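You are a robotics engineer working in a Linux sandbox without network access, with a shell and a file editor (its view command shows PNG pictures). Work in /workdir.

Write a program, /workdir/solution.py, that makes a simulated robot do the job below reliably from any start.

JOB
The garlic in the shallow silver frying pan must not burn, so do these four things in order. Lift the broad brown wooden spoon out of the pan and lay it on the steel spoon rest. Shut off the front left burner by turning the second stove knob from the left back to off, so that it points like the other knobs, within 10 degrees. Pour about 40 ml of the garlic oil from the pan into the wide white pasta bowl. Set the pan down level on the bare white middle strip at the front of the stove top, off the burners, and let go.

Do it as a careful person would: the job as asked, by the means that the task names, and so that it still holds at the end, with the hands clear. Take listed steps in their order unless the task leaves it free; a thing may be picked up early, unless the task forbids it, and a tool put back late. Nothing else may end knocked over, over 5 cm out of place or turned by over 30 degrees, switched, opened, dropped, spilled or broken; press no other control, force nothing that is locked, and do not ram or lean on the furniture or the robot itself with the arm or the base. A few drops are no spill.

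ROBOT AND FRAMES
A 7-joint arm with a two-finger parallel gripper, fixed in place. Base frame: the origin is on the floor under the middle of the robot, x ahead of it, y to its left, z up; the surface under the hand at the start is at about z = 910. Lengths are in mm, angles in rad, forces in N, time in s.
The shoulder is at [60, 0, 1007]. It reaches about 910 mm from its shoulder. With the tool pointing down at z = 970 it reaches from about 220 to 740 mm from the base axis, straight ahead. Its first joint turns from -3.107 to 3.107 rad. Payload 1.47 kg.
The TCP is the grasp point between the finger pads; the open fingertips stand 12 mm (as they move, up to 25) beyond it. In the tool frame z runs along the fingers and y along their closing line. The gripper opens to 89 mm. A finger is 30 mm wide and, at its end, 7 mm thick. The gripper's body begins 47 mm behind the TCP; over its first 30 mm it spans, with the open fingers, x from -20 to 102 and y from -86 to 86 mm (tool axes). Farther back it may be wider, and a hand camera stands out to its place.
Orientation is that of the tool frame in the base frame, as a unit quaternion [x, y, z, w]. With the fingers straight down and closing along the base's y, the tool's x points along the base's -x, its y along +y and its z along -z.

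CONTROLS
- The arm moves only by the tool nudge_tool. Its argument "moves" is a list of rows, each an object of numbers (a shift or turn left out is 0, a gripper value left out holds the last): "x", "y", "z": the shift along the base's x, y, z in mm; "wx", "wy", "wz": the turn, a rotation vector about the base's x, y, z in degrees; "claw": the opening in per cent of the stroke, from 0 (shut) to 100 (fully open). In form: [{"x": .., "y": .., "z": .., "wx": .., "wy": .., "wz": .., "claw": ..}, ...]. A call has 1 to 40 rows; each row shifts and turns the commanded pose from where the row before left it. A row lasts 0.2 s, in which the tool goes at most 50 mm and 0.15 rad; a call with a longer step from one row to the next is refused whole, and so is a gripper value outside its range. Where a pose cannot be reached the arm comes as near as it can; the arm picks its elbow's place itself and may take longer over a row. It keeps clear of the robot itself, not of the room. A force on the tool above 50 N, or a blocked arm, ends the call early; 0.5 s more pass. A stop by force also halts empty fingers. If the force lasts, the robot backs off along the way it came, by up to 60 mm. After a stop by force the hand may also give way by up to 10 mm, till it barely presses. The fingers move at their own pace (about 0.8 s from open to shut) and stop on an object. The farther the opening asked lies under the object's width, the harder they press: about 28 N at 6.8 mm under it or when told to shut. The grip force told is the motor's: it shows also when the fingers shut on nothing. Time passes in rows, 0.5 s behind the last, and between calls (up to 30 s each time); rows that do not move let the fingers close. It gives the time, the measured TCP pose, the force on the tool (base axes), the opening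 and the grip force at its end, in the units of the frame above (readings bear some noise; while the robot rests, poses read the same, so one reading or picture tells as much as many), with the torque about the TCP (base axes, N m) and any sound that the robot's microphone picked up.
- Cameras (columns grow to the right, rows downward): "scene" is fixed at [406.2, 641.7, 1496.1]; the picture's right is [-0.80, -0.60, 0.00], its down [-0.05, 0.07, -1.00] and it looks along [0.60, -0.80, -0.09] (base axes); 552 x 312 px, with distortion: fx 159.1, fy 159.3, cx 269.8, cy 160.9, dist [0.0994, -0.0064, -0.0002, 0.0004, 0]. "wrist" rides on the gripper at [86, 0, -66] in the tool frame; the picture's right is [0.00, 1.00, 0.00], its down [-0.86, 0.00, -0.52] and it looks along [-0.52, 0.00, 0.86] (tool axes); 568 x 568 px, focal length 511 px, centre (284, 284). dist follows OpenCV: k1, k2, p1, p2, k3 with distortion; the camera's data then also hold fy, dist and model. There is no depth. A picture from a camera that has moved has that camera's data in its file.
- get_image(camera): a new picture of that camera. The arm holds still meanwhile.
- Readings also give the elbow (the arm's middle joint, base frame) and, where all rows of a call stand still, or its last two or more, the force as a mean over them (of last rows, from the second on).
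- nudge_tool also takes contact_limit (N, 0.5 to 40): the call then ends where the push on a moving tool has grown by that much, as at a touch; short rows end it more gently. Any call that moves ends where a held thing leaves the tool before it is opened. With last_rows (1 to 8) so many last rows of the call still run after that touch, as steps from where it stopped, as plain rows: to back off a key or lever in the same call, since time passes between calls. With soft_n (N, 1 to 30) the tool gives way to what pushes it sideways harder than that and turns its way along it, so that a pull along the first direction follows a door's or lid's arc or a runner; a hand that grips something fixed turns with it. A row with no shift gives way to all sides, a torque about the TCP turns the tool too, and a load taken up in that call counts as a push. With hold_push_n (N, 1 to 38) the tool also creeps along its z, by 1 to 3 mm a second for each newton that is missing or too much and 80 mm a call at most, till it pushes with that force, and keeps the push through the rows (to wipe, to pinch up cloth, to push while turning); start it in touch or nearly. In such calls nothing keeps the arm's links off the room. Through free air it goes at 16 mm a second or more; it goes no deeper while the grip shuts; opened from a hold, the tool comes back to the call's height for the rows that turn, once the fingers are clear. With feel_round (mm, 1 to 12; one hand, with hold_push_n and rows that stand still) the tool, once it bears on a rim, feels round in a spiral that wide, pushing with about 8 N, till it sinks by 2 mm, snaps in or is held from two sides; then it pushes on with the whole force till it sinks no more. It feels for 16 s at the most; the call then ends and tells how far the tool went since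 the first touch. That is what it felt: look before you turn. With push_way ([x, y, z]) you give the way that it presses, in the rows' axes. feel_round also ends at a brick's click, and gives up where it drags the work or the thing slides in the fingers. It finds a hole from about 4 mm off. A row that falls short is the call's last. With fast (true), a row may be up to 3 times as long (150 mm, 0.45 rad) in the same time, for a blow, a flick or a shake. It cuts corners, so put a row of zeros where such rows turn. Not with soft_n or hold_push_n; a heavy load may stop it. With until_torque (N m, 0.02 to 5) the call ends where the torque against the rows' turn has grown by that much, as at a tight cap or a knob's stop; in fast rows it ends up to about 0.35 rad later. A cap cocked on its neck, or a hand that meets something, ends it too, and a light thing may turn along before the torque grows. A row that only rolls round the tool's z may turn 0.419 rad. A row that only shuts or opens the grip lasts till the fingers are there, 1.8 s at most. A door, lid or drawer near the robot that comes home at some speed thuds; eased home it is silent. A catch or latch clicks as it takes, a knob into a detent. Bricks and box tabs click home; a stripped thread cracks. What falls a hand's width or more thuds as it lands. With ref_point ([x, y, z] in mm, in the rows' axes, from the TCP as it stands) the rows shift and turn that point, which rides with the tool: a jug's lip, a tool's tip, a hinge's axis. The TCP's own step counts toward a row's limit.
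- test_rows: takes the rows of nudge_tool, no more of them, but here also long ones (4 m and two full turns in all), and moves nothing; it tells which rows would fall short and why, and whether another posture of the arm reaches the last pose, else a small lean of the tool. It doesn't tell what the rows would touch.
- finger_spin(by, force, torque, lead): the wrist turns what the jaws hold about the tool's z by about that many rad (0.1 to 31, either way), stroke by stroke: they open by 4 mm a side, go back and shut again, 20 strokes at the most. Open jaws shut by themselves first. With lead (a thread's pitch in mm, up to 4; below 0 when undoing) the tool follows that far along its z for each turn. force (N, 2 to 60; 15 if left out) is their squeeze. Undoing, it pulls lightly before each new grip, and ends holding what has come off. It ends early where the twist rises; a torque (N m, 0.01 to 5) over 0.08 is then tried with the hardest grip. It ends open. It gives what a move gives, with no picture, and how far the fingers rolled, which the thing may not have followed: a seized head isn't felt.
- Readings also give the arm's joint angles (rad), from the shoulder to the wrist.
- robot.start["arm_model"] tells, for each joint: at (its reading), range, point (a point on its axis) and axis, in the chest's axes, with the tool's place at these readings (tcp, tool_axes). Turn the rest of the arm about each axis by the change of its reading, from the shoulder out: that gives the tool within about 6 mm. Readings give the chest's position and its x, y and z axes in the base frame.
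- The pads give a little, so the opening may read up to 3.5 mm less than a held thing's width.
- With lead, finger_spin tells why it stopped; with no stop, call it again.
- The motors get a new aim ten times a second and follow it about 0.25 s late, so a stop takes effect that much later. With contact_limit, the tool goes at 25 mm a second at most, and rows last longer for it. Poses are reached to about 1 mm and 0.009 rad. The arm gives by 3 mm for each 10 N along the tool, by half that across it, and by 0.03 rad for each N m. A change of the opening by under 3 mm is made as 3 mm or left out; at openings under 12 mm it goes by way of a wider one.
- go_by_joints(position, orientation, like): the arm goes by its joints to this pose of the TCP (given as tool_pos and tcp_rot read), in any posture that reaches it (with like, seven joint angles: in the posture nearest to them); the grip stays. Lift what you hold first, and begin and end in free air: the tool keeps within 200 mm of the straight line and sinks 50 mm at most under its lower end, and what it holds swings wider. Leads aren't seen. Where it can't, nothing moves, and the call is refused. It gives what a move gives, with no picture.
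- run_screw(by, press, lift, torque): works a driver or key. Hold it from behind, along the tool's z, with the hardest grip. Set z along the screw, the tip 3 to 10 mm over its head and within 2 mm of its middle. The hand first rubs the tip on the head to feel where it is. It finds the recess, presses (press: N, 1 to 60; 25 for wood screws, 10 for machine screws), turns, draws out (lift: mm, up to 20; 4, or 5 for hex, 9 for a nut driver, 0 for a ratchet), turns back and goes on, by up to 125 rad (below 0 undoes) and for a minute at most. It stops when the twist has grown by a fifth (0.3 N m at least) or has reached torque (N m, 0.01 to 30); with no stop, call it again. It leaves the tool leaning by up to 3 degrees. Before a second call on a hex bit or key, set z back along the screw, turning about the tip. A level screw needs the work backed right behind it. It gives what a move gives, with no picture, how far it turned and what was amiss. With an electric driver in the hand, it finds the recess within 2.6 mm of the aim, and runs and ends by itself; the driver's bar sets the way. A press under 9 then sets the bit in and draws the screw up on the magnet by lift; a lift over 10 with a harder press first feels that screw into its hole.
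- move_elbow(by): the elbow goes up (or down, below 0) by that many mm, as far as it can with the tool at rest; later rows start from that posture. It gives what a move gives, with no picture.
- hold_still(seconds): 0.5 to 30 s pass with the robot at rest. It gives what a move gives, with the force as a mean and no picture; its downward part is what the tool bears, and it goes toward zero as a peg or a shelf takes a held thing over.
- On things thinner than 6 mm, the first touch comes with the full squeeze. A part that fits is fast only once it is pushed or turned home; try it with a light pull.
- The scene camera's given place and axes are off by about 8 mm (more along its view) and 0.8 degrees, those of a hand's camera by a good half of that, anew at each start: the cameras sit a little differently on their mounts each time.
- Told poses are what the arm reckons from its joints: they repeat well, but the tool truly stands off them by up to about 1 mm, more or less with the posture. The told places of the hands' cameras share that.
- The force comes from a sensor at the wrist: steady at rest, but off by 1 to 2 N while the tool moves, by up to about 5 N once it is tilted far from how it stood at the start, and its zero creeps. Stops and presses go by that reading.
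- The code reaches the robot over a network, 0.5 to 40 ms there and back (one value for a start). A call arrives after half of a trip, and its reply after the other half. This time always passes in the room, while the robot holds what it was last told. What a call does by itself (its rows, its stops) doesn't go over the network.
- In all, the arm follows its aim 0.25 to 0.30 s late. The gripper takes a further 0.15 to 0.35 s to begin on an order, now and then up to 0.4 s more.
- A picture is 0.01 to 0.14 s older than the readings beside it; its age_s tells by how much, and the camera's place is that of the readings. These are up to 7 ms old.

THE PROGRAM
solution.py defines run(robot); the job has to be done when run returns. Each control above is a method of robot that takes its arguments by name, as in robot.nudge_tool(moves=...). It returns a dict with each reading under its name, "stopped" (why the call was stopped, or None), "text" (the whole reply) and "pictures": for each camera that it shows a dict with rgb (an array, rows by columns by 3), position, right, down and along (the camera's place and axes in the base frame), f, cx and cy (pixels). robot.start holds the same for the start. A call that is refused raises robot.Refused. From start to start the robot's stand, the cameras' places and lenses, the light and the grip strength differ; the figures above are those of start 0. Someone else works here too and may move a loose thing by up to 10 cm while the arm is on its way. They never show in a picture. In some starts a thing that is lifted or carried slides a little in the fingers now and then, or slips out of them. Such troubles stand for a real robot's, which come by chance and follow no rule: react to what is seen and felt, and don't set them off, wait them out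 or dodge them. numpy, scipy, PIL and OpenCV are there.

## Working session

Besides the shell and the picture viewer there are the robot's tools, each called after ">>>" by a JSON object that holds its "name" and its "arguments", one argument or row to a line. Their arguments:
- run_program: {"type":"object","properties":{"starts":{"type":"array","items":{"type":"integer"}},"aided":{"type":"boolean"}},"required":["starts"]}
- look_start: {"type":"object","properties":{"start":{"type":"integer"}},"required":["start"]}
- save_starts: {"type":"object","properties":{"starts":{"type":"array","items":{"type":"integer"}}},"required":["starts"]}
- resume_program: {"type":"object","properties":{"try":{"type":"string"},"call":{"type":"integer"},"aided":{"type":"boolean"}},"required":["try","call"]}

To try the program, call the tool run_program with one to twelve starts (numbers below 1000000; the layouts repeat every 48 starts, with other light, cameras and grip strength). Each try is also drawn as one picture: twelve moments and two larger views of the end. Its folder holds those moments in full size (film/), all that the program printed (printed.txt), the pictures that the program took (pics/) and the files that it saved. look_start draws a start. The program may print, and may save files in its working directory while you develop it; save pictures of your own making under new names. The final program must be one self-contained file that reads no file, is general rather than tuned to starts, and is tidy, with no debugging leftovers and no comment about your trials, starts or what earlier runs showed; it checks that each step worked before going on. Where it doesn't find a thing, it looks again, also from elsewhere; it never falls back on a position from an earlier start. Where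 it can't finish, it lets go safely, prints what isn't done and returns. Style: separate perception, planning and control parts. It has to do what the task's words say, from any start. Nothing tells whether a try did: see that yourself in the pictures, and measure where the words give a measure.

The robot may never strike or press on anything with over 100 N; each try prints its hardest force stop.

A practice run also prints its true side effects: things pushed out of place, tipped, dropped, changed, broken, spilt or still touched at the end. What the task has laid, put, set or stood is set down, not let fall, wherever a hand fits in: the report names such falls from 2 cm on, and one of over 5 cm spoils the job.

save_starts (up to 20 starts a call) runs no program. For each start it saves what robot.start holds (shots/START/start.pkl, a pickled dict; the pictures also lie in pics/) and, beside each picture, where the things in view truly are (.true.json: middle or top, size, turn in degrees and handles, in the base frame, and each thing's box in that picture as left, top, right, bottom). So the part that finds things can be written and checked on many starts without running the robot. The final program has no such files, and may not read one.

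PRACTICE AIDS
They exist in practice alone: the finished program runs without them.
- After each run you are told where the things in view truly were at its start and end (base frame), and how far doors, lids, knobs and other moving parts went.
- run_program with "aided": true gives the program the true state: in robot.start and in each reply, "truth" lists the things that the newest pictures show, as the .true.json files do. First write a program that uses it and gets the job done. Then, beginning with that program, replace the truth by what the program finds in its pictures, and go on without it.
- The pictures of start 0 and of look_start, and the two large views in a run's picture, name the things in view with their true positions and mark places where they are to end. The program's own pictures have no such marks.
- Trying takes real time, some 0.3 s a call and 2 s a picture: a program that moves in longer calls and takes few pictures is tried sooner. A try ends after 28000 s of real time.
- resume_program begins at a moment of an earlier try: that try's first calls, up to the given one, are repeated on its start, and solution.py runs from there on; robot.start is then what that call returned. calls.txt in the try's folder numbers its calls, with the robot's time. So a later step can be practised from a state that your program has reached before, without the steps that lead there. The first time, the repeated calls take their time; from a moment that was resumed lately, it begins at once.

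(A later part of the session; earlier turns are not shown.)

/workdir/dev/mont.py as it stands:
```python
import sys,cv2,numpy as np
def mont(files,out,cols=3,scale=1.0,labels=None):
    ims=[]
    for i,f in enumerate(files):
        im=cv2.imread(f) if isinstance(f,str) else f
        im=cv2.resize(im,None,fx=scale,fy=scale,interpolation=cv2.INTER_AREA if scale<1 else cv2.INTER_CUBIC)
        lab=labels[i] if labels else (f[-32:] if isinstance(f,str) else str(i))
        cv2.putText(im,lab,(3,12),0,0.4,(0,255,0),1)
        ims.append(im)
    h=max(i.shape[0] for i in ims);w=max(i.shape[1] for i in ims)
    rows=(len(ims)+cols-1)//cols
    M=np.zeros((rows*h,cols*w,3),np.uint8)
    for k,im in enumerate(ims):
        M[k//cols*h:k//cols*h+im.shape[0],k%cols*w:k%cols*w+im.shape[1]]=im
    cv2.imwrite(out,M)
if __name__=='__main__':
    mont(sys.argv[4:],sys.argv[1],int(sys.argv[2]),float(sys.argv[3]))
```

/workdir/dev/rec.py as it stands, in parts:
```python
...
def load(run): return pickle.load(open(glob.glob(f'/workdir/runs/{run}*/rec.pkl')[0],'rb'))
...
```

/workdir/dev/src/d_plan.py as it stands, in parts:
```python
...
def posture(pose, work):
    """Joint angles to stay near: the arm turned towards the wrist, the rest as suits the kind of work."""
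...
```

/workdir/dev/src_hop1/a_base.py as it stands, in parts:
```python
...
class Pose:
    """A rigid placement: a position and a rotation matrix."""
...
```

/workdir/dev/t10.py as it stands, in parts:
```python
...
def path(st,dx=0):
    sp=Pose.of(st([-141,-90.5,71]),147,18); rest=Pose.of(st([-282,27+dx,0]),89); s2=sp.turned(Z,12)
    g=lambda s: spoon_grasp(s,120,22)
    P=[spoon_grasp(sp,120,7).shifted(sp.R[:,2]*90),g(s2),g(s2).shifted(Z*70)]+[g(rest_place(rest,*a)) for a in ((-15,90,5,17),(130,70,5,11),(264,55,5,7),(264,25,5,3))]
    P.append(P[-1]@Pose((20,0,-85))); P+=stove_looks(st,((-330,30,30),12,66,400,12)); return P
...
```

View /workdir/runs/077_start144/film.png

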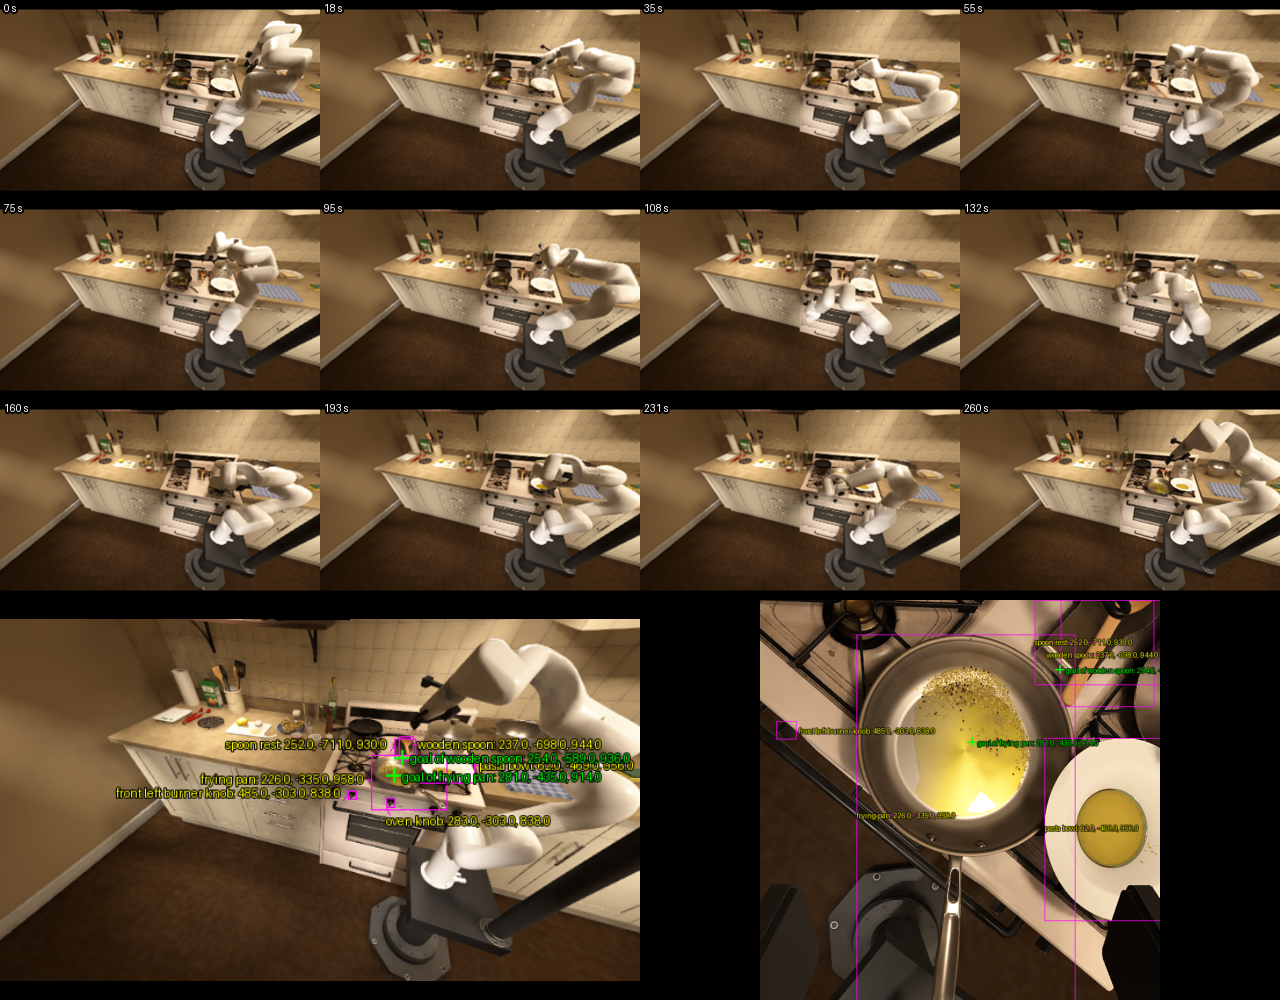

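```bash
cd /workdir/dev; cat > t90.py <<'E'
from h import *
import glob
np.set_printoptions(precision=2,suppress=True,linewidth=200)
for d in sorted(glob.glob('/workdir/runs/0[4-9]*')):
    n=int(d.split('start')[1])
    if not os.path.exists(d+'/calls.pkl'): continue
    C=pickle.load(open(d+'/calls.pkl','rb'))
    if len(C[0])<8: continue
    # pour poses: holding pan & tilted
    rows=[c for c in C if 25<c[5]<60 and c[3][2]<-8 and c[1][2]>1130]
    if not rows: continue
    w=min(rows,key=lambda c:c[3][2]); f=rows[0]
    print(d.split('/')[-1],'L',n%48%5,'minfz',w[3][2],'first',np.array(f[7]),f[1].round(0),f[3][2])
E
python3 t90.py
```

```text
051_start105 L 4 minfz -10.9 first [-0.26 -0.77 -0.02  2.58 -1.14  2.35  0.79] [  48. -215. 1181.] -10.6
051_start106 L 0 minfz -10.5 first [-0.21 -0.98  0.06  2.65 -1.07  2.48  0.53] [   7. -170. 1178.] -10.3
051_start109 L 3 minfz -9.7 first [-0.3  -0.54  0.02  2.39 -1.02  2.31  0.66] [ 107. -218. 1181.] -9.4
051_start110 L 4 minfz -11.3 first [-0.27 -0.71 -0.03  2.52 -1.1   2.34  0.62] [  61. -219. 1181.] -11.1
051_start111 L 0 minfz -8.9 first [-0.22 -0.98  0.06  2.65 -1.08  2.48  0.54] [   4. -172. 1180.] -8.9
058_start112 L 1 minfz -10.4 first [-0.36 -0.85 -0.17  2.61 -1.34  2.2   0.53] [   5. -268. 1178.] -9.9
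058_start113 L 2 minfz -10.4 first [-0.2  -0.77  0.08  2.53 -0.96  2.46  0.65] [  56. -168. 1181.] -10.1
058_start114 L 3 minfz -10.4 first [-0.3  -0.54  0.02  2.39 -1.01  2.31  0.68] [ 106. -218. 1180.] -10.0
058_start115 L 4 minfz -9.9 first [-0.29 -0.72 -0.03  2.52 -1.11  2.33  0.59] [  55. -220. 1182.] -9.5
058_start116 L 0 minfz -10.7 first [-0.2  -1.    0.07  2.65 -1.08  2.5   0.51] [   2. -167. 1182.] -10.6
058_start117 L 1 minfz -10.5 first [-0.38 -0.86 -0.18  2.6  -1.34  2.18  0.45] [   2. -271. 1182.] -10.2
058_start118 L 2 minfz -10.0 first [-0.2  -0.76  0.07  2.53 -0.97  2.46  0.65] [  56. -170. 1181.] -9.9
058_start119 L 3 minfz -10.3 first [-0.3  -0.55  0.02  2.38 -1.02  2.3   0.65] [ 106. -221. 1182.] -10.0
061_start120 L 4 minfz -11.0 first [-0.27 -0.73 -0.03  2.52 -1.1   2.34  0.64] [  55. -216. 1181.] -10.5
061_start121 L 0 minfz -10.6 first [-0.38 -0.86 -0.18  2.59 -1.34  2.18  0.45] [   2. -270. 1183.] -10.6
061_start122 L 1 minfz -10.5 first [-0.2  -0.76  0.08  2.53 -0.96  2.46  0.68] [  56. -167. 1181.] -10.3
061_start123 L 2 minfz -15.1 first [-0.3  -0.54  0.03  2.39 -1.03  2.31  0.65] [ 106. -219. 1182.] -14.6
061_start124 L 3 minfz -11.1 first [-0.27 -0.74 -0.02  2.53 -1.11  2.33  0.59] [  55. -218. 1182.] -10.7
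061_start125 L 4 minfz -10.8 first [-0.18 -0.77  0.09  2.54 -0.96  2.48  0.74] [  56. -163. 1182.] -10.5
061_start126 L 0 minfz -9.9 first [-0.31 -0.56  0.02  2.4  -1.02  2.31  0.67] [ 103. -219. 1182.] -9.9
061_start127 L 1 minfz -9.5 first [-0.27 -0.73 -0.02  2.52 -1.1   2.33  0.61] [  58. -216. 1180.] -9.4
061_start128 L 2 minfz -10.1 first [-0.21 -0.76  0.07  2.52 -0.96  2.46  0.66] [  56. -169. 1180.] -9.8
061_start129 L 3 minfz -10.4 first [-0.34 -0.55  0.04  2.39 -1.02  2.29  0.63] [ 103. -222. 1182.] -10.4
061_start130 L 4 minfz -12.0 first [-0.26 -0.74 -0.02  2.54 -1.11  2.34  0.68] [  55. -216. 1181.] -11.7
061_start131 L 0 minfz -8.3 first [-0.2  -0.78  0.07  2.53 -0.96  2.46  0.66] [  54. -168. 1180.] -8.2
063_start111 L 0 minfz -9.2 first [-0.19 -1.    0.07  2.67 -1.08  2.5   0.6 ] [   3. -167. 1181.] -8.8
063_start113 L 2 minfz -10.4 first [-0.18 -0.78  0.08  2.53 -0.96  2.48  0.72] [  53. -165. 1183.] -10.2
063_start114 L 3 minfz -10.3 first [-0.3  -0.56  0.04  2.41 -1.03  2.32  0.74] [ 102. -214. 1182.] -10.0
063_start115 L 4 minfz -9.9 first [-0.24 -0.8  -0.01  2.56 -1.13  2.38  0.62] [  45. -209. 1191.] -9.7
063_start121 L 0 minfz -10.1 first [-0.33 -0.91 -0.19  2.62 -1.38  2.22  0.53] [  -3. -266. 1185.] -9.9
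064_start111 L 0 minfz -9.0 first [-0.2  -0.99  0.06  2.67 -1.09  2.49  0.55] [   4. -170. 1181.] -8.9
064_start114 L 3 minfz -10.2 first [-0.28 -0.56  0.04  2.45 -1.07  2.32  0.96] [ 104. -219. 1182.] -10.2
064_start121 L 0 minfz -10.0 first [-0.36 -0.86 -0.18  2.6  -1.34  2.2   0.44] [   3. -269. 1182.] -10.0
065_start118 L 2 minfz -10.2 first [-0.2  -0.75  0.05  2.52 -0.96  2.47  0.67] [  57. -170. 1181.] -9.3
065_start119 L 3 minfz -10.1 first [-0.3  -0.57  0.02  2.4  -1.02  2.3   0.64] [ 101. -220. 1182.] -9.7
065_start132 L 1 minfz -10.7 first [-0.3  -0.52  0.02  2.37 -1.01  2.32  0.67] [ 110. -218. 1181.] -10.7
065_start133 L 2 minfz -10.6 first [-0.27 -0.74 -0.03  2.52 -1.1   2.33  0.6 ] [  56. -218. 1181.] -10.3
065_start134 L 3 minfz -9.9 first [-0.3  -0.55  0.02  2.42 -1.04  2.33  0.67] [ 100. -216. 1180.] -9.6
065_start135 L 4 minfz -10.5 first [-0.28 -0.75 -0.03  2.53 -1.11  2.33  0.59] [  52. -219. 1180.] -10.2
065_start137 L 1 minfz -11.9 first [-0.28 -0.72 -0.03  2.52 -1.11  2.33  0.6 ] [  57. -219. 1181.] -11.8
065_start138 L 2 minfz -8.6 first [-0.28 -0.74 -0.04  2.52 -1.12  2.32  0.59] [  53. -222. 1182.] -8.5
065_start139 L 3 minfz -10.2 first [-0.27 -0.72 -0.04  2.52 -1.1   2.34  0.61] [  56. -218. 1181.] -10.1
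072_start136 L 0 minfz -10.7 first [-0.29 -0.73 -0.04  2.52 -1.11  2.32  0.59] [  54. -222. 1181.] -10.4
073_start136 L 0 minfz -10.7 first [-0.07 -0.72 -0.18  2.5  -1.13  2.44  0.67] [  56. -222. 1180.] -10.6
077_start140 L 4 minfz -12.8 first [ 0.2  -0.77 -0.33  2.47 -1.12  2.6   0.77] [  57. -218. 1182.] -10.4
077_start144 L 0 minfz -24.5 first [ 0.37 -1.01 -0.25  2.56 -0.95  2.88  0.97] [   5. -171. 1180.] -22.1
077_start147 L 3 minfz -10.7 first [ 0.11 -0.57 -0.27  2.36 -1.04  2.48  0.81] [ 106. -217. 1182.] -10.3
```

View /tmp/a.png

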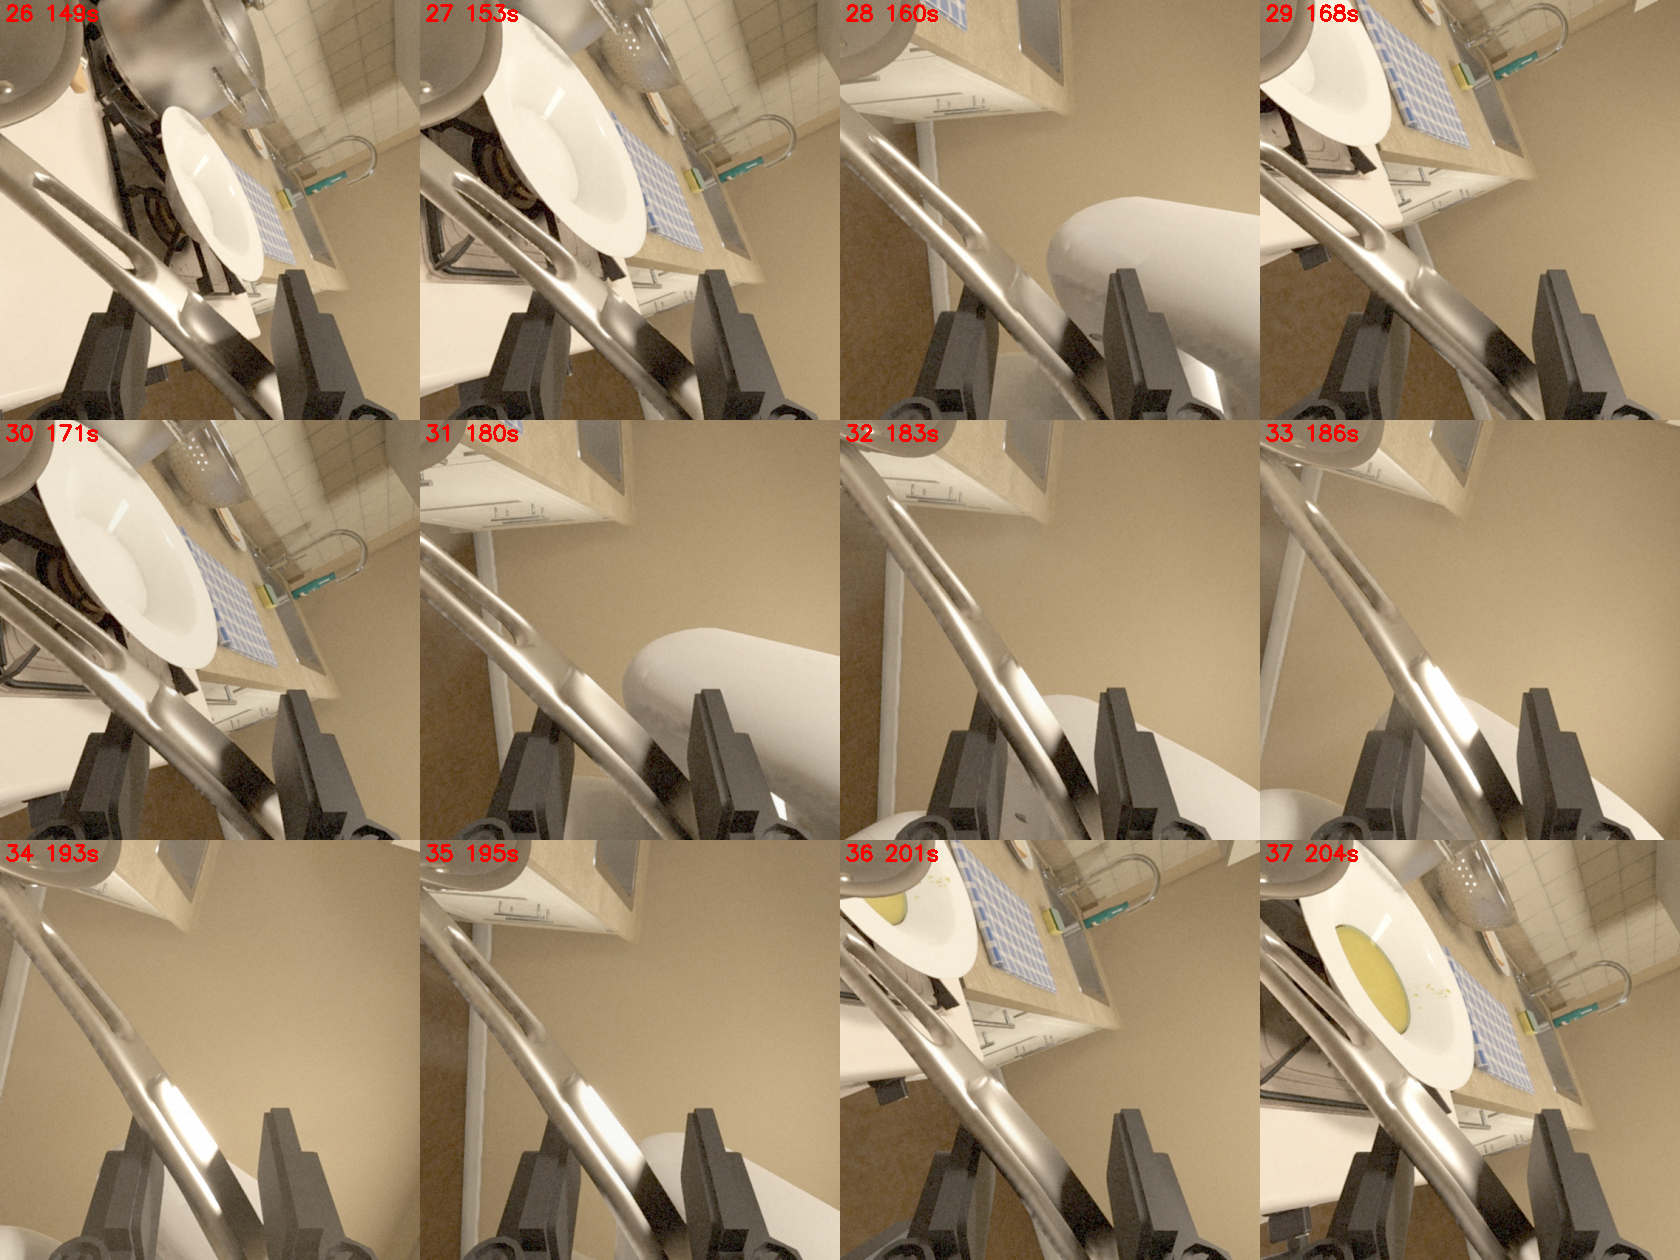

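```bash
cd /workdir/dev; cat > t91.py <<'E'
from h import *
np.set_printoptions(precision=2,suppress=True,linewidth=200)
for name in sys.argv[1:]:
    d=glob.glob('/workdir/runs/'+name)[0]; C=pickle.load(open(d+'/calls.pkl','rb')); print(name)
    J=[i for i,c in enumerate(C) if c[8]]
    k=[i for i,c in enumerate(C) if 25<c[5]<60 and c[3][2]<-8 and c[1][2]>1130][0]
    j=[i for i in J if i<k][-2]
    for c in C[j:k+4]: 
        P=Pose(c[1],c[2]); print('  ',c[8],c[0],c[1].round(0),np.array(c[7]), np.array(posture(P,'pan'))[:1])
E
python3 t91.py 064_start111 077_start144; ls; python3 - <<'E'
import pickle
s=pickle.load(open('/workdir/shots/0/start.pkl','rb')) if __import__('os').path.exists('/workdir/shots/0/start.pkl') else None
print(s and s['arm_model'])
E
```

```text
064_start111
   1 129.8 [ 278. -383. 1246.] [-0.18 -0.56 -0.45  1.91 -0.73  1.3   0.01] [-1.3]
   0 131.6 [ 411. -355. 1262.] [-0.06 -0.36 -0.5   1.76 -0.44  1.12  0.12] [-1.21]
   0 133.4 [ 464. -257. 1209.] [-0.14 -0.35 -0.08  2.01 -0.94  1.19  0.66] [-0.71]
   1 135.2 [ 347. -248. 1224.] [-0.21 -0.42  0.18  2.3  -1.37  1.73  0.7 ] [-0.57]
   0 137.2 [ 346. -248. 1041.] [-0.22 -0.16  0.21  2.53 -1.32  1.68  1.19] [-0.57]
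   0 138.6 [ 346. -248. 1041.] [-0.22 -0.16  0.21  2.53 -1.32  1.68  1.19] [-0.57]
   0 140.8 [ 325. -326. 1007.] [-0.34 -0.1   0.07  2.58 -1.54  1.51  1.28] [-0.76]
   0 143.8 [ 314. -371. 1003.] [-0.41 -0.07 -0.01  2.56 -1.66  1.43  1.29] [-0.88]
   0 145.8 [ 312. -371. 1002.] [-0.41 -0.08 -0.02  2.56 -1.66  1.41  1.49] [-0.88]
   0 148.3 [ 313. -371. 1001.] [-0.41 -0.08 -0.02  2.56 -1.66  1.42  1.47] [-0.88]
   0 150.6 [ 312. -372. 1016.] [-0.41 -0.12 -0.02  2.56 -1.65  1.41  1.43] [-0.88]
   0 153.1 [ 314. -359. 1065.] [-0.39 -0.25 -0.    2.55 -1.61  1.44  1.33] [-0.85]
   0 156.9 [ 228. -282. 1050.] [-0.33 -0.22  0.1   2.54 -1.16  1.83  1.4 ] [-0.79]
   0 164.1 [   4. -170. 1181.] [-0.2  -0.99  0.06  2.67 -1.09  2.49  0.55] [-0.84]
   0 166.3 [   7. -188. 1200.] [-0.2  -0.93 -0.02  2.57 -1.16  2.49  0.42] [-0.94]
   0 168.4 [  10. -201. 1219.] [-0.2  -0.9  -0.06  2.5  -1.21  2.48  0.33] [-0.99]
   0 169.8 [  11. -206. 1225.] [-0.2  -0.87 -0.07  2.47 -1.23  2.48  0.28] [-1.01]
077_start144
   1 124.4 [ 278. -380. 1247.] [-0.21 -0.56 -0.42  1.92 -0.71  1.3  -0.  ] [-1.3]
   0 126.3 [ 410. -354. 1262.] [-0.09 -0.37 -0.48  1.77 -0.44  1.11  0.13] [-1.2]
   0 128.1 [ 462. -256. 1210.] [-0.17 -0.36 -0.05  2.02 -0.94  1.17  0.66] [-0.7]
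   1 130.5 [ 454. -199. 1224.] [ 0.39  0.35 -0.42  1.48 -1.18  2.19  0.7 ] [-0.59]
   0 132.4 [ 453. -200. 1040.] [ 0.34  0.5  -0.37  1.72 -0.94  1.99  1.09] [-0.59]
   0 133.8 [ 453. -200. 1040.] [ 0.34  0.5  -0.37  1.72 -0.94  1.99  1.09] [-0.59]
   0 136.1 [ 403. -262. 1006.] [ 0.27  0.41 -0.42  1.95 -1.    1.83  1.18] [-0.69]
   0 139.3 [ 372. -298. 1004.] [ 0.23  0.36 -0.46  2.05 -1.06  1.76  1.2 ] [-0.77]
   0 141.3 [ 373. -300. 1000.] [ 0.23  0.36 -0.47  2.05 -1.06  1.74  1.41] [-0.77]
   0 144.0 [ 372. -299. 1000.] [ 0.23  0.36 -0.47  2.06 -1.06  1.74  1.38] [-0.77]
   0 146.3 [ 372. -300. 1015.] [ 0.24  0.33 -0.47  2.05 -1.08  1.77  1.38] [-0.77]
   0 148.9 [ 373. -286. 1066.] [ 0.28  0.23 -0.47  2.02 -1.1   1.87  1.29] [-0.74]
   0 152.7 [ 228. -280. 1052.] [ 0.28 -0.23 -0.46  2.53 -1.2   1.96  1.43] [-0.78]
   0 159.9 [   5. -171. 1180.] [ 0.37 -1.01 -0.25  2.56 -0.95  2.88  0.97] [-0.85]
   0 161.9 [   4. -172. 1185.] [ 0.3  -0.98 -0.24  2.55 -1.    2.84  0.75] [-0.89]
   0 168.0 [ 231. -220. 1090.] [ 0.16 -0.09 -0.28  2.28 -0.92  2.2   1.39] [-0.76]
   0 171.2 [ 220. -273. 1051.] [ 0.13 -0.23 -0.31  2.55 -1.18  1.96  1.46] [-0.77]
__pycache__
aided1.py
an.py
ba.py
build.py
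collect.py
ed.py
exp2.py
exp3.py
exp4.py
exp5.py
exp_grip.py
fallback_065.py
geo.py
h.py
kin.py
lib.py
m1.py
m2.py
m3.py
m4.py
mont.py
rec.py
shape.py
src
src_048
src_058
src_065pre
src_hop1
src_old
t1.py
t10.py
t11.py
t12.py
t13.py
t14.py
t15.py
t16.py
t17.py
t18.py
t19.py
t2.py
t20.py
t21.py
t22.py
t23.py
t24.py
t25.py
t26.py
t27.py
t28.py
t29.py
t3.py
t30.py
t31.py
t32.py
t33.py
t34.py
t35.py
t36.py
t37.py
t38.py
t39.py
t4.py
t40.py
t41.py
t42.py
t43.py
t44.py
t45.py
t46.py
t5.py
t50.py
t51.py
t52.py
t53.py
t54.py
t55.py
t56.py
t57.py
t58.py
t59.py
t6.py
t60.py
t61.py
t62.py
t63.py
t64.py
t65.py
t66.py
t67.py
t68.py
t69.py
t7.py
t70.py
t71.py
t72.py
t73.py
t74.py
t75.py
t76.py
t77.py
t78.py
t79.py
t8.py
t80.py
t81.py
t82.py
t83.py
t84.py
t85.py
t86.py
t87.py
t88.py
t89.py
t9.py
t90.py
t91.py
tab.py
tail_cont.py
tail_cont2.py
tail_drop.py
tail_dump.py
tail_exp.py
tail_hand.py
tail_log.py
tail_pan.py
tail_pan2.py
tail_replay.py
tail_slip.py
tail_wait.py
x.py
{'at': [-1.36939, -0.04346, -0.00576, 1.44059, -0.00035, 1.74515, 1.7668], 'range': [[-3.05433, 3.05433], [-2.02458, 2.05949], [-3.05433, 3.05433], [-0.05236, 3.15905], [-3.05433, 3.05433], [-1.65806, 3.10669], [-3.05433, 3.05433]], 'point': [[60.0, 0.0, 0.0], [60.0, 0.0, 0.0], [57.5, 12.5, 292.7], [67.7, -39.0, 295.0], [130.6, -356.8, 430.5], [130.6, -356.8, 430.5], [145.4, -431.3, 333.4]], 'axis': [[0.0, 0.0, 1.0], [0.9798, 0.2001, 0.0], [-0.0087, 0.0425, 0.9991], [0.9809, 0.1945, 0.0002], [0.1915, -0.9662, 0.1728], [0.9809, 0.1944, -0.0001], [-0.0002, 0.0007, -1.0]], 'slides': [False, False, False, False, False, False, False], 'tcp': [145.3, -431.2, 183.7], 'tool_axes': [[-1.0, 0.0004, 0.0002], [0.0004, 1.0, 0.0007], [-0.0002, 0.0007, -1.0]]}
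```

```bash
cd /workdir/dev; cat src/c3_find.py; cat t78.py; cat tail_drop.py; cat ed.py
```

```text
# ======================================================================== perception: finding things

def brightest_bearing(picture):
    """Azimuth of the whitest area at counter height within reach, from the scene camera's picture."""
    azimuths = np.arange(-180.0, 180.0)
    ground = np.array([[heading(azimuth) * r for azimuth in azimuths] for r in range(380, 800, 10)]) + Z * SURFACE_Z
    local = (ground - picture["position"]) @ np.column_stack([picture[k] for k in ("right", "down", "along")])
    flat = local[..., :2] / np.maximum(local[..., 2:], 1.0)
    square = np.minimum((flat ** 2).sum(-1, keepdims=True), 5.0)
    k1, k2 = picture.get("dist", (0.0, 0.0))[:2]
    pixels = flat * (1 + k1 * square + k2 * square ** 2) * picture["f"] + [picture["cx"], picture["cy"]]
    whiteness = cv2.remap(picture["rgb"].min(2), np.clip(pixels, -9, 9999).astype(np.float32), None, cv2.INTER_LINEAR)
    whitest = (whiteness >= np.percentile(whiteness, 96)).sum(0).astype(float)
    return azimuths[gaussian_filter1d(whitest, 25, mode="wrap").argmax()]


def confirmed(views, outline, pose, least):
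    """The pose if enough of the outline lies on edges there, else None."""
    share, count = support(views, outline, pose)
    return pose if share >= least and count >= len(outline.points) / 4 else None


def find_oil(views, height):
    """The middle of the largest patch of oil at this height, or None."""
    xs = np.arange(-950.0, 951.0, 10.0)
    flat = [view.flatten(view.oil, Pose(Z * height), xs, xs) for view in views]
    shares = sum(oil * valid for oil, valid in flat) / np.maximum(sum(valid for _, valid in flat), 1)
    shares = cv2.GaussianBlur(shares, (0, 0), 5)
    row, column = np.unravel_index(shares.argmax(), shares.shape)
    return np.array([xs[column], xs[row], height]) if shares.max() > 0.3 else None


def find_stove(views):
    """The stove's frame: origin in the middle of the top's front edge, x out of the front, y to the user's right."""
    oil = find_oil(views, SURFACE_Z + GRATE_HEIGHT)
    if oil is None:
        return None
    facing_the_robot = Pose.of((0, 0, 0), np.degrees(np.arctan2(-oil[1], -oil[0])))
    under_the_pan = facing_the_robot.pinned(PAN_BURNER, search(views, PAN_RIM, Pose(oil), 80, 5).p)
    fits = [search(views, STOVE, under_the_pan, radius, step, np.arange(-70, 71, 2), PAN_BURNER)
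            for radius, step in ((20, 4), (120, 10))]
    return confirmed(views, STOVE, best_of(views, STOVE, fits), 0.22)


def refine_stove(views, stove):
    stove = search(views, STOVE, stove, 130, 5, np.arange(-4, 4.1), np.array([-150.0, 0.0, 0.0]))
    return confirmed(views, STOVE, stove, 0.38)


def refit_rest(bare_views, rest):
    guesses = [rest @ Pose((along, aside, 0)) for along in (-4, 0, 4) for aside in (-4, 0, 4)]
    return best_fit(bare_views, REST, guesses, (2, 2, 1, 0, 0, 1), (5, 3, 2))


def find_rest(views, stove, last_seen=None):
    """The spoon rest: origin under its curled end, x away from its dish."""
    middle = np.array([-120.0, 0.0, 0.0])
    bare = [view.without_wood() for view in views]
    rest = search(bare, REST, stove.pinned(middle, stove([-390, 0, 0])), 130, 6.5, np.arange(-40, 41, 5), middle)
    if last_seen is not None:
        rest = best_of(bare, REST, [rest, refit_rest(bare, last_seen)])
    return confirmed(bare, REST, rest, 0.35)


def find_bowl(views, stove):
    """The bowl: origin in the middle of its foot."""
    return confirmed(views, BOWL, search(views, BOWL, Pose(stove(BOWL_BURNER)), 132, 6), 0.3)


def find_pan(views, stove, near=PAN_BURNER):
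    """The pan, level on a grate or perhaps leaning on the strip: origin mid-bottom, x along the handle."""
    along, aside, _ = stove.inverse()(search(views, PAN_RIM, stove @ Pose(near), 126, 6).p)
    height, lean = (0.0, 4) if abs(aside) < 70 else (GRATE_HEIGHT, 0)
    rim = search(views, PAN_RIM, stove @ Pose((along, aside, height)), 24, 4)
    rim = fit(views, PAN_RIM, rim, (4, 4, lean, lean, lean, 0), (14, 9, 6, 4, 3, 2))
    bare = [view.without_wood() for view in views]
    turned = [rim @ Pose.of((0, 0, 0), turn) for turn in np.arange(-30, 111, 0.75)]
    scores = [coverage(bare, PAN_HANDLE, pose, np.zeros((1, 3)))[0] for pose in turned]
    if max(scores) < 0.25 * len(PAN_HANDLE.points):
        return None
    pan = fit(bare, PAN, turned[np.argmax(scores)], (5, 5, 2, lean, lean, 1), (5, 3, 2))
    return confirmed(bare, PAN_RIM, pan, 0.33)


def wooden_points(views, stove):
    """The largest cluster of places over the stove that look wooden in every view that shows them."""
    grid = np.mgrid[-600:130:6, -400:401:6, 2:150:6]
    cells = np.indices(grid.shape[1:]).reshape(3, -1).T
    points = stove(grid.reshape(3, -1).T)
    votes = np.zeros(len(points), int)
    for view in views:
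        pixels, _ = view.project(points)
        shown = view.shows(pixels)
        column, row = pixels[shown].round().astype(int).T
        votes[shown] = np.where(view.wood[row, column] > 0.5, votes[shown] + 1, -1)
        cells, points, votes = (part[votes >= 0] for part in (cells, points, votes))
    sure = votes >= min(3, len(views))
    filled = np.zeros(grid.shape[1:], bool)
    filled[tuple(cells[sure].T)] = True
    clusters = label(maximum_filter(filled, 7))[0][tuple(cells[sure].T)]
    return points[sure][clusters == np.bincount(clusters, minlength=1).argmax()]


def find_spoon(views, stove):
    """The spoon: origin in its middle, x towards the handle's end, z out of the side that lies up."""
    points = wooden_points(views, stove)
    if len(points) < 40:
        return None
    middle = points.mean(0)
    along = np.linalg.svd(points - middle, full_matrices=False)[2][0]
    along *= np.sign((((points - middle) @ along) ** 3).sum())
    ends = np.percentile((points - middle) @ along, (0.3, 99.7))
    wooden = [view.painted(view.wood) for view in views]
    guesses = [Pose.of(middle, Pose(R=axes(Z, along)).yaw, pitch) @ Pose.of((at, 0, 0), roll=roll)
               for pitch in (np.degrees(np.arcsin(along[2])), 10) for at in ends + (150, -150) for roll in (0, 180)]
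    rough = [fit(wooden, SPOON, guess, (20, 10, 10, 8, 6, 6), (24, 14, 8, 5, 3)) for guess in guesses]
    return confirmed(views, SPOON, best_fit(views, SPOON, rough, (2, 2, 2, 3, 1, 1), (3, 2, 2)), 0.45)


def knob_frame(stove, place, angle=0.0):
    """A knob's frame: z along its axis, x towards its mark, which is so far anticlockwise from straight up."""
    out = stove.R[:, 0]
    return Pose(place, axes(out, spin(out, angle) @ Z))


def knob_angle(knob):
    """How far the knob's bar is turned anticlockwise from upright, which is off."""
    return (np.degrees(np.arctan2(-knob.R[2, 1], knob.R[2, 0])) + 12) % 180 - 12


def find_second_knob(views, stove):
    """The place of the second knob from the left, if the panel's left end and the pair of knobs there show."""
    if not any(view.shows(view.project(stove([0, -335, PANEL_Z]))[0]) for view in views):
        return None
    ys, zs = np.arange(-370.0, 100.0, 3.0), PANEL_Z + np.arange(-15.0, 16.0, 3.0)
    shifts = np.stack(np.meshgrid([0.0], ys, zs), -1)[:, 0] @ stove.R.T
    scores = coverage(views, KNOB_SKIRT, knob_frame(stove, stove.p), shifts.reshape(-1, 3)).reshape(len(ys), -1)
    places = stove.p + shifts[(scores == maximum_filter(scores, 21)) & (scores > 0.55 * scores.max())]
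    return places[1] if len(places) > 1 and 80 < np.linalg.norm(places[1] - places[0]) < 125 else None


def find_knob(views, stove, place):
    knob = search(views, KNOB_SKIRT, knob_frame(stove, place), 21, 3)
    stripes = np.stack(np.meshgrid(np.arange(7.0, 16.0), [-3.2, 0.0, 3.2], [23.0]), -1)[:, :, 0]

    def marked(pose):
        left, middle, right = sum(view.read(view.smooth, view.project(pose(stripes))[0]).mean(2) for view in views)
        return np.mean(middle - np.maximum(left, right))

    knob = max((knob @ Pose.of((0, 0, out), turn) for turn in range(0, 360, 3) for out in (-4, 0, 4)), key=marked)
    return confirmed(views, KNOB, fit(views, KNOB, knob, (4, 4, 4, 0, 0, 8), (6, 4, 3, 2, 2)), 0.4)


from h import *
S=Pose.of((331,-357,914),90); bowl=Pose(S([-163,219,20])); rest=S@Pose.of((-282,27,0),-0.7)
C=[((-77.5,9.1,5),43,0),((-77.5,9.1,15.7),43,8),((-97.2,79.3,4),15,0),((-173.2,49.5,69.9),4,16),((-284.3,46.2,35.7),6,3),((-108.9,56.8,4.3),30,0),((-142,-1.5,6),42,0),((-110,-20,5),55,0),((-120,40,5),10,0),((-200,50,20),5,-7),((-95,-40,60),50,22),((-100,-50,35),55,-13),((-330,45,33),5,3)]
for p,yaw,pitch in C:
    sp=S@Pose.of(p,yaw,pitch); print(p,yaw,pitch); pan=S@Pose.of((-171,-217,20),62)
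    if lies_in_pan(sp,pan): print('   in pan'); continue
    for k in range(5):
        if lies_on_rest(sp,rest): print('    on rest'); break
        if handle_in_the_way(pan,sp,S): pan=Pose.of(pan.p,S.yaw+38); print('    swing')
        obs=np.vstack([pan(PAN.points),bowl(BOWL.points),S((GRATES+BACK_POTS).points)])
        t=time.time(); hop=best_hop(sp,rest,obs)
        if hop is None:
            print('    none',len(list(fallen_grasps(sp,rest,obs,90))),'%.2f'%(time.time()-t)); break
        g,way=hop; grip=upright(sp).inverse()@g
        s='    along %.0f rise %.0f roll %.0f room %.1f'%(grip(FINGER_CORNER)[0],np.degrees(np.arctan2(np.hypot(*grip.R[1:,2]),-grip.R[0,2])),np.degrees(np.arctan2(-grip.R[1,2],-grip.R[2,2])),clearance(g,obs))
        e=way[-1]; W=[Pose.of((x,y,914),90)@S.inverse()@q for q in (g,e@grip) for x,y in((381,-357),(281,-407),(281,-307))]
        print(s,'-> tip',rest.inverse()(e(SPOON_TIP)),'tcp',S.inverse()((e@grip).p),'wrist',[round(np.linalg.norm(w(-270*Z)-[60,0,1007])) for w in W],'t %.2f'%(time.time()-t))
        sp=upright(e).shifted(-16*Z)
        if sp([151,0,0])[2]<919: sp=sp.shifted((919-sp([151,0,0])[2])*Z)
_PLAN={(0,0):(2,0.45),(0,2):(2,0.95),(1,0):(2,0.7),(2,1):(3,0.35),(1,1):(2,0.25)}
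_init=SpoonWork.__init__
def _new(spoon,arm,lookout):
    _init(spoon,arm,lookout)
    if not isinstance(spoon,SpoonWork): return
    which,share=_PLAN[int(round((lookout.stove.p[0]-281)/50)),int(round((-307-lookout.stove.p[1])/50))]
    state=dict(n=0); nudge=arm.nudge
    def dropping(rows,**k):
        if spoon.holding() and state['n']<which:
            state['n']+=1
            if state['n']==which:
                nudge(rows[:int(len(rows)*share)]); nudge([{'claw':34}])
                print('dropped at',which,share,arm.pose.p.round(),arm.time); return 'the held thing left the tool'
        return nudge(rows,**k)
    arm.nudge=dropping
SpoonWork.__init__=_new
def sub(f,a,b):
    s=open('/workdir/dev/src/'+f).read(); assert s.count(a)==1,(f,a,s.count(a)); open('/workdir/dev/src/'+f,'w').write(s.replace(a,b))
def cut(f,a,b,new):
    s=open('/workdir/dev/src/'+f).read(); assert s.count(a)==1,(f,a,s.count(a)); i=s.index(a); j=s.index(b,i) if b else len(s)
    open('/workdir/dev/src/'+f,'w').write(s[:i]+new+s[j:])
```

```bash
cd /workdir/dev; cut -c1-200 ../runs/077_start146/log.txt | sed -n 6,60p; cat ../runs/077_start146/printed.txt;  cut -c1-200 ../runs/077_start145/log.txt | sed -n 6,30p; cat ../runs/077_start145/printed.txt
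```

```text
17.4 #6 find_pan PAN_RIM 0.89/0.33 404 OK [ 547.9 -478.4  933.8] 151.8 0.0 0.0 w 88.8 fz 0.0
26.3 #7 spoon_still_at SPOON 0.76/0.40 164 OK [ 421.7 -448.8  985.9] 147.2 17.1 17.2 w 32.3 fz 0.2
36.0 #8 spoon_sag SPOON 0.83/0.55 69 OK [ 422.  -449.1 1049. ] 160.7 21.9 22.0 w 21.6 fz -0.6
36.0 spoon_sag 0.7 []
39.9 SOUND ['heard: thud']
52.2 #11 find_spoon SPOON 0.72/0.45 458 OK [ 287.5 -429.3  919. ] 125.2 -0.4 2.2 w 88.8 fz -0.2
52.2 #11 find_rest REST 0.70/0.35 318 OK [ 304.6 -591.2  914.3] 89.2 0.0 0.0 w 88.8 fz -0.2
52.2 #11 find_pan PAN_RIM 0.76/0.33 211 OK [ 549.4 -478.7  933.5] 151.8 0.0 0.0 w 88.8 fz -0.2
52.2 #11 find_bowl BOWL 0.91/0.30 177 OK [ 112.1 -470.9  934. ] 0.0 0.0 0.0 w 88.8 fz -0.2
63.8 STOP stopped in row 4: the force on the tool changed by as much as was aske [-0.1  1.1  1.2]
78.4 #14 find_spoon SPOON 0.78/0.45 462 OK [ 283.6 -434.1  919.9] 124.4 0.2 1.5 w 88.8 fz -0.1
78.4 #14 find_rest REST 0.65/0.35 318 OK [ 304.4 -592.4  914. ] 89.2 0.0 0.0 w 88.8 fz -0.1
90.0 #19 find_pan PAN_RIM 0.88/0.33 407 OK [ 543.9 -478.7  934.1] 126.6 0.0 0.0 w 88.8 fz -0.1
90.0 #19 find_bowl BOWL 0.90/0.30 158 OK [ 112.  -470.6  934. ] 0.0 0.0 0.0 w 88.8 fz -0.1
96.0 STOP stopped in row 4: the force on the tool changed by as much as was aske [0.6 1.1 1.1]
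110.5 #21 find_knob KNOB 0.77/0.40 64 OK [ 534.8 -308.5  839.3] -0.0 0.6 90.0 w 88.8 fz -0.4
112.5 #22 knob_still_at KNOB 0.74/0.40 128 OK [ 534.7 -307.4  839.2] -0.0 1.1 90.0 w 27.2 fz -0.5
121.3 STOP stopped in row 19: the torque grew by the amount asked; the commanded  [-0.4  3.  -0.4]
124.0 #23 find_knob KNOB 0.70/0.40 64 OK [ 535.1 -304.3  840.4] -0.0 88.7 90.0 w 31.7 fz -0.6
134.3 #26 find_spoon SPOON 0.74/0.45 462 OK [ 278.1 -438.2  919.2] 121.2 0.2 1.3 w 88.3 fz -0.1
134.3 #26 find_rest REST 0.69/0.35 318 OK [ 304.5 -593.   913.6] 89.2 0.0 0.0 w 88.3 fz -0.1
144.9 #31 find_pan PAN_RIM 0.85/0.33 405 OK [ 544.  -478.7  934.2] 126.5 0.0 0.0 w 88.3 fz -0.2
144.9 #31 find_bowl BOWL 0.88/0.30 158 OK [ 110.6 -471.5  934. ] 0.0 0.0 0.0 w 88.3 fz -0.2
150.7 STOP stopped in row 4: the force on the tool changed by as much as was aske [0.5 0.6 0.3]
164.2 #34 find_spoon SPOON 0.75/0.45 462 OK [ 274.1 -442.3  919.5] 118.5 -0.0 0.2 w 88.8 fz -0.1
164.2 #34 find_rest REST 0.71/0.35 318 OK [ 304.3 -591.3  914.2] 89.3 0.0 0.0 w 88.8 fz -0.1
174.9 #39 find_pan PAN_RIM 0.83/0.33 406 OK [ 543.8 -478.4  934.2] 126.6 0.0 0.0 w 88.8 fz -0.3
174.9 #39 find_bowl BOWL 0.88/0.30 157 OK [ 110.1 -472.1  934. ] 0.0 0.0 0.0 w 88.8 fz -0.3
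174.9 joints [-1.4 -1.  -1.1  1.2 -2.   0.4 -1.1] [0.9 0.9 0.9 2.6 0.8 2.  2.7]
dropped at 2 0.7 [ 268. -320. 1094.] 39.9
Trouble: the held thing left the tool
Trouble: the fingers missed the spoon
Trouble: the fingers missed the spoon
Done: the knob points 1 degrees from off
Trouble: the fingers missed the spoon
Trouble: the spoon lies where the hand has no room
Not done: laying the spoon on its rest
Not done: pouring the oil
Not done: setting the pan on the strip
16.8 #6 find_pan PAN_RIM 0.89/0.33 393 OK [ 496.4 -577.7  933.5] 151.8 0.0 0.0 w 88.8 fz 0.4
26.7 #7 spoon_still_at SPOON 0.80/0.40 156 OK [ 371.8 -547.7  985.4] 147.3 17.5 17.6 w 31.9 fz 0.2
36.7 #8 spoon_sag SPOON 0.87/0.55 65 OK [ 372.5 -546.4 1048.1] 161.5 22.1 22.2 w 21.6 fz -0.3
36.7 spoon_sag 0.3 []
53.5 #11 find_spoon SPOON 0.71/0.45 415 OK [ 215.5 -521.4  982. ] 96.5 25.4 27.1 w 88.8 fz -0.2
53.5 #11 find_rest REST 0.66/0.35 318 OK [ 253.3 -690.2  914. ] 89.2 0.0 0.0 w 88.8 fz -0.2
53.5 #11 find_pan PAN_RIM 0.77/0.33 213 OK [ 496.3 -577.8  932.6] 151.6 0.0 0.0 w 88.8 fz -0.2
53.5 #11 find_bowl BOWL 0.87/0.30 176 OK [  60.3 -571.3  934. ] 0.0 0.0 0.0 w 88.8 fz -0.2
61.6 #14 find_spoon SPOON 0.69/0.45 409 OK [ 215.2 -520.1  983.3] 96.6 25.3 27.1 w 88.8 fz -0.3
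61.6 #14 find_rest REST 0.71/0.35 318 OK [ 252.8 -690.   914.1] 89.2 0.0 0.0 w 88.8 fz -0.3
61.6 #14 find_pan PAN_RIM 0.78/0.33 212 OK [ 495.9 -577.4  933.2] 151.6 0.0 0.0 w 88.8 fz -0.3
61.6 #14 find_bowl BOWL 0.78/0.30 177 OK [  59.9 -570.5  934. ] 0.0 0.0 0.0 w 88.8 fz -0.3
70.1 #16 find_knob KNOB 0.66/0.40 64 OK [ 484.5 -407.1  837.6] 0.0 1.0 90.0 w 88.8 fz 0.1
72.2 #17 knob_still_at KNOB 0.58/0.40 128 OK [ 484.2 -407.6  838.6] 0.0 -1.6 90.0 w 26.9 fz -0.5
81.2 STOP stopped in row 19: the torque grew by the amount asked; the commanded  [ 0.5  0.8 -0.2]
84.0 #18 find_knob KNOB 0.65/0.40 64 OK [ 484.9 -409.4  837.9] 0.0 88.4 90.0 w 32.5 fz -0.5
94.2 #21 find_spoon SPOON 0.71/0.45 421 OK [ 216.4 -525.4  980.3] 96.6 25.9 27.4 w 88.8 fz -0.1
94.2 #21 find_rest REST 0.77/0.35 318 OK [ 253.2 -690.2  914. ] 89.2 0.0 0.0 w 88.8 fz -0.1
94.2 #21 find_pan PAN_RIM 0.78/0.33 213 OK [ 496.1 -577.6  933.1] 151.6 0.0 0.0 w 88.8 fz -0.1
94.2 #21 find_bowl BOWL 0.85/0.30 177 OK [  60.4 -570.5  934. ] 0.0 0.0 0.0 w 88.8 fz -0.1
102.4 #24 find_spoon SPOON 0.68/0.45 412 OK [ 215.3 -520.8  982.9] 96.4 25.6 27.2 w 88.8 fz -0.1
102.4 #24 find_rest REST 0.63/0.35 318 OK [ 252.6 -690.3  914. ] 89.3 0.0 0.0 w 88.8 fz -0.1
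102.4 #24 find_pan PAN_RIM 0.78/0.33 213 OK [ 495.8 -577.7  932.9] 151.6 0.0 0.0 w 88.8 fz -0.1
102.4 #24 find_bowl BOWL 0.76/0.30 176 OK [  59.7 -571.1  934. ] 0.0 0.0 0.0 w 88.8 fz -0.1
102.4 joints [-1.5 -0.7 -1.4  0.9 -2.4  0.4 -1.3] [0.3 0.7 0.5 2.7 1.1 2.  2.8]
dropped at 2 0.95 [ 214. -404. 1092.] 41.1
Trouble: the held thing left the tool
Trouble: the spoon lies where the hand has no room
Trouble: the spoon lies where the hand has no room
Done: the knob points 2 degrees from off
Trouble: the spoon lies where the hand has no room
Trouble: the spoon lies where the hand has no room
Not done: laying the spoon on its rest
Not done: pouring the oil
Not done: setting the pan on the strip
```

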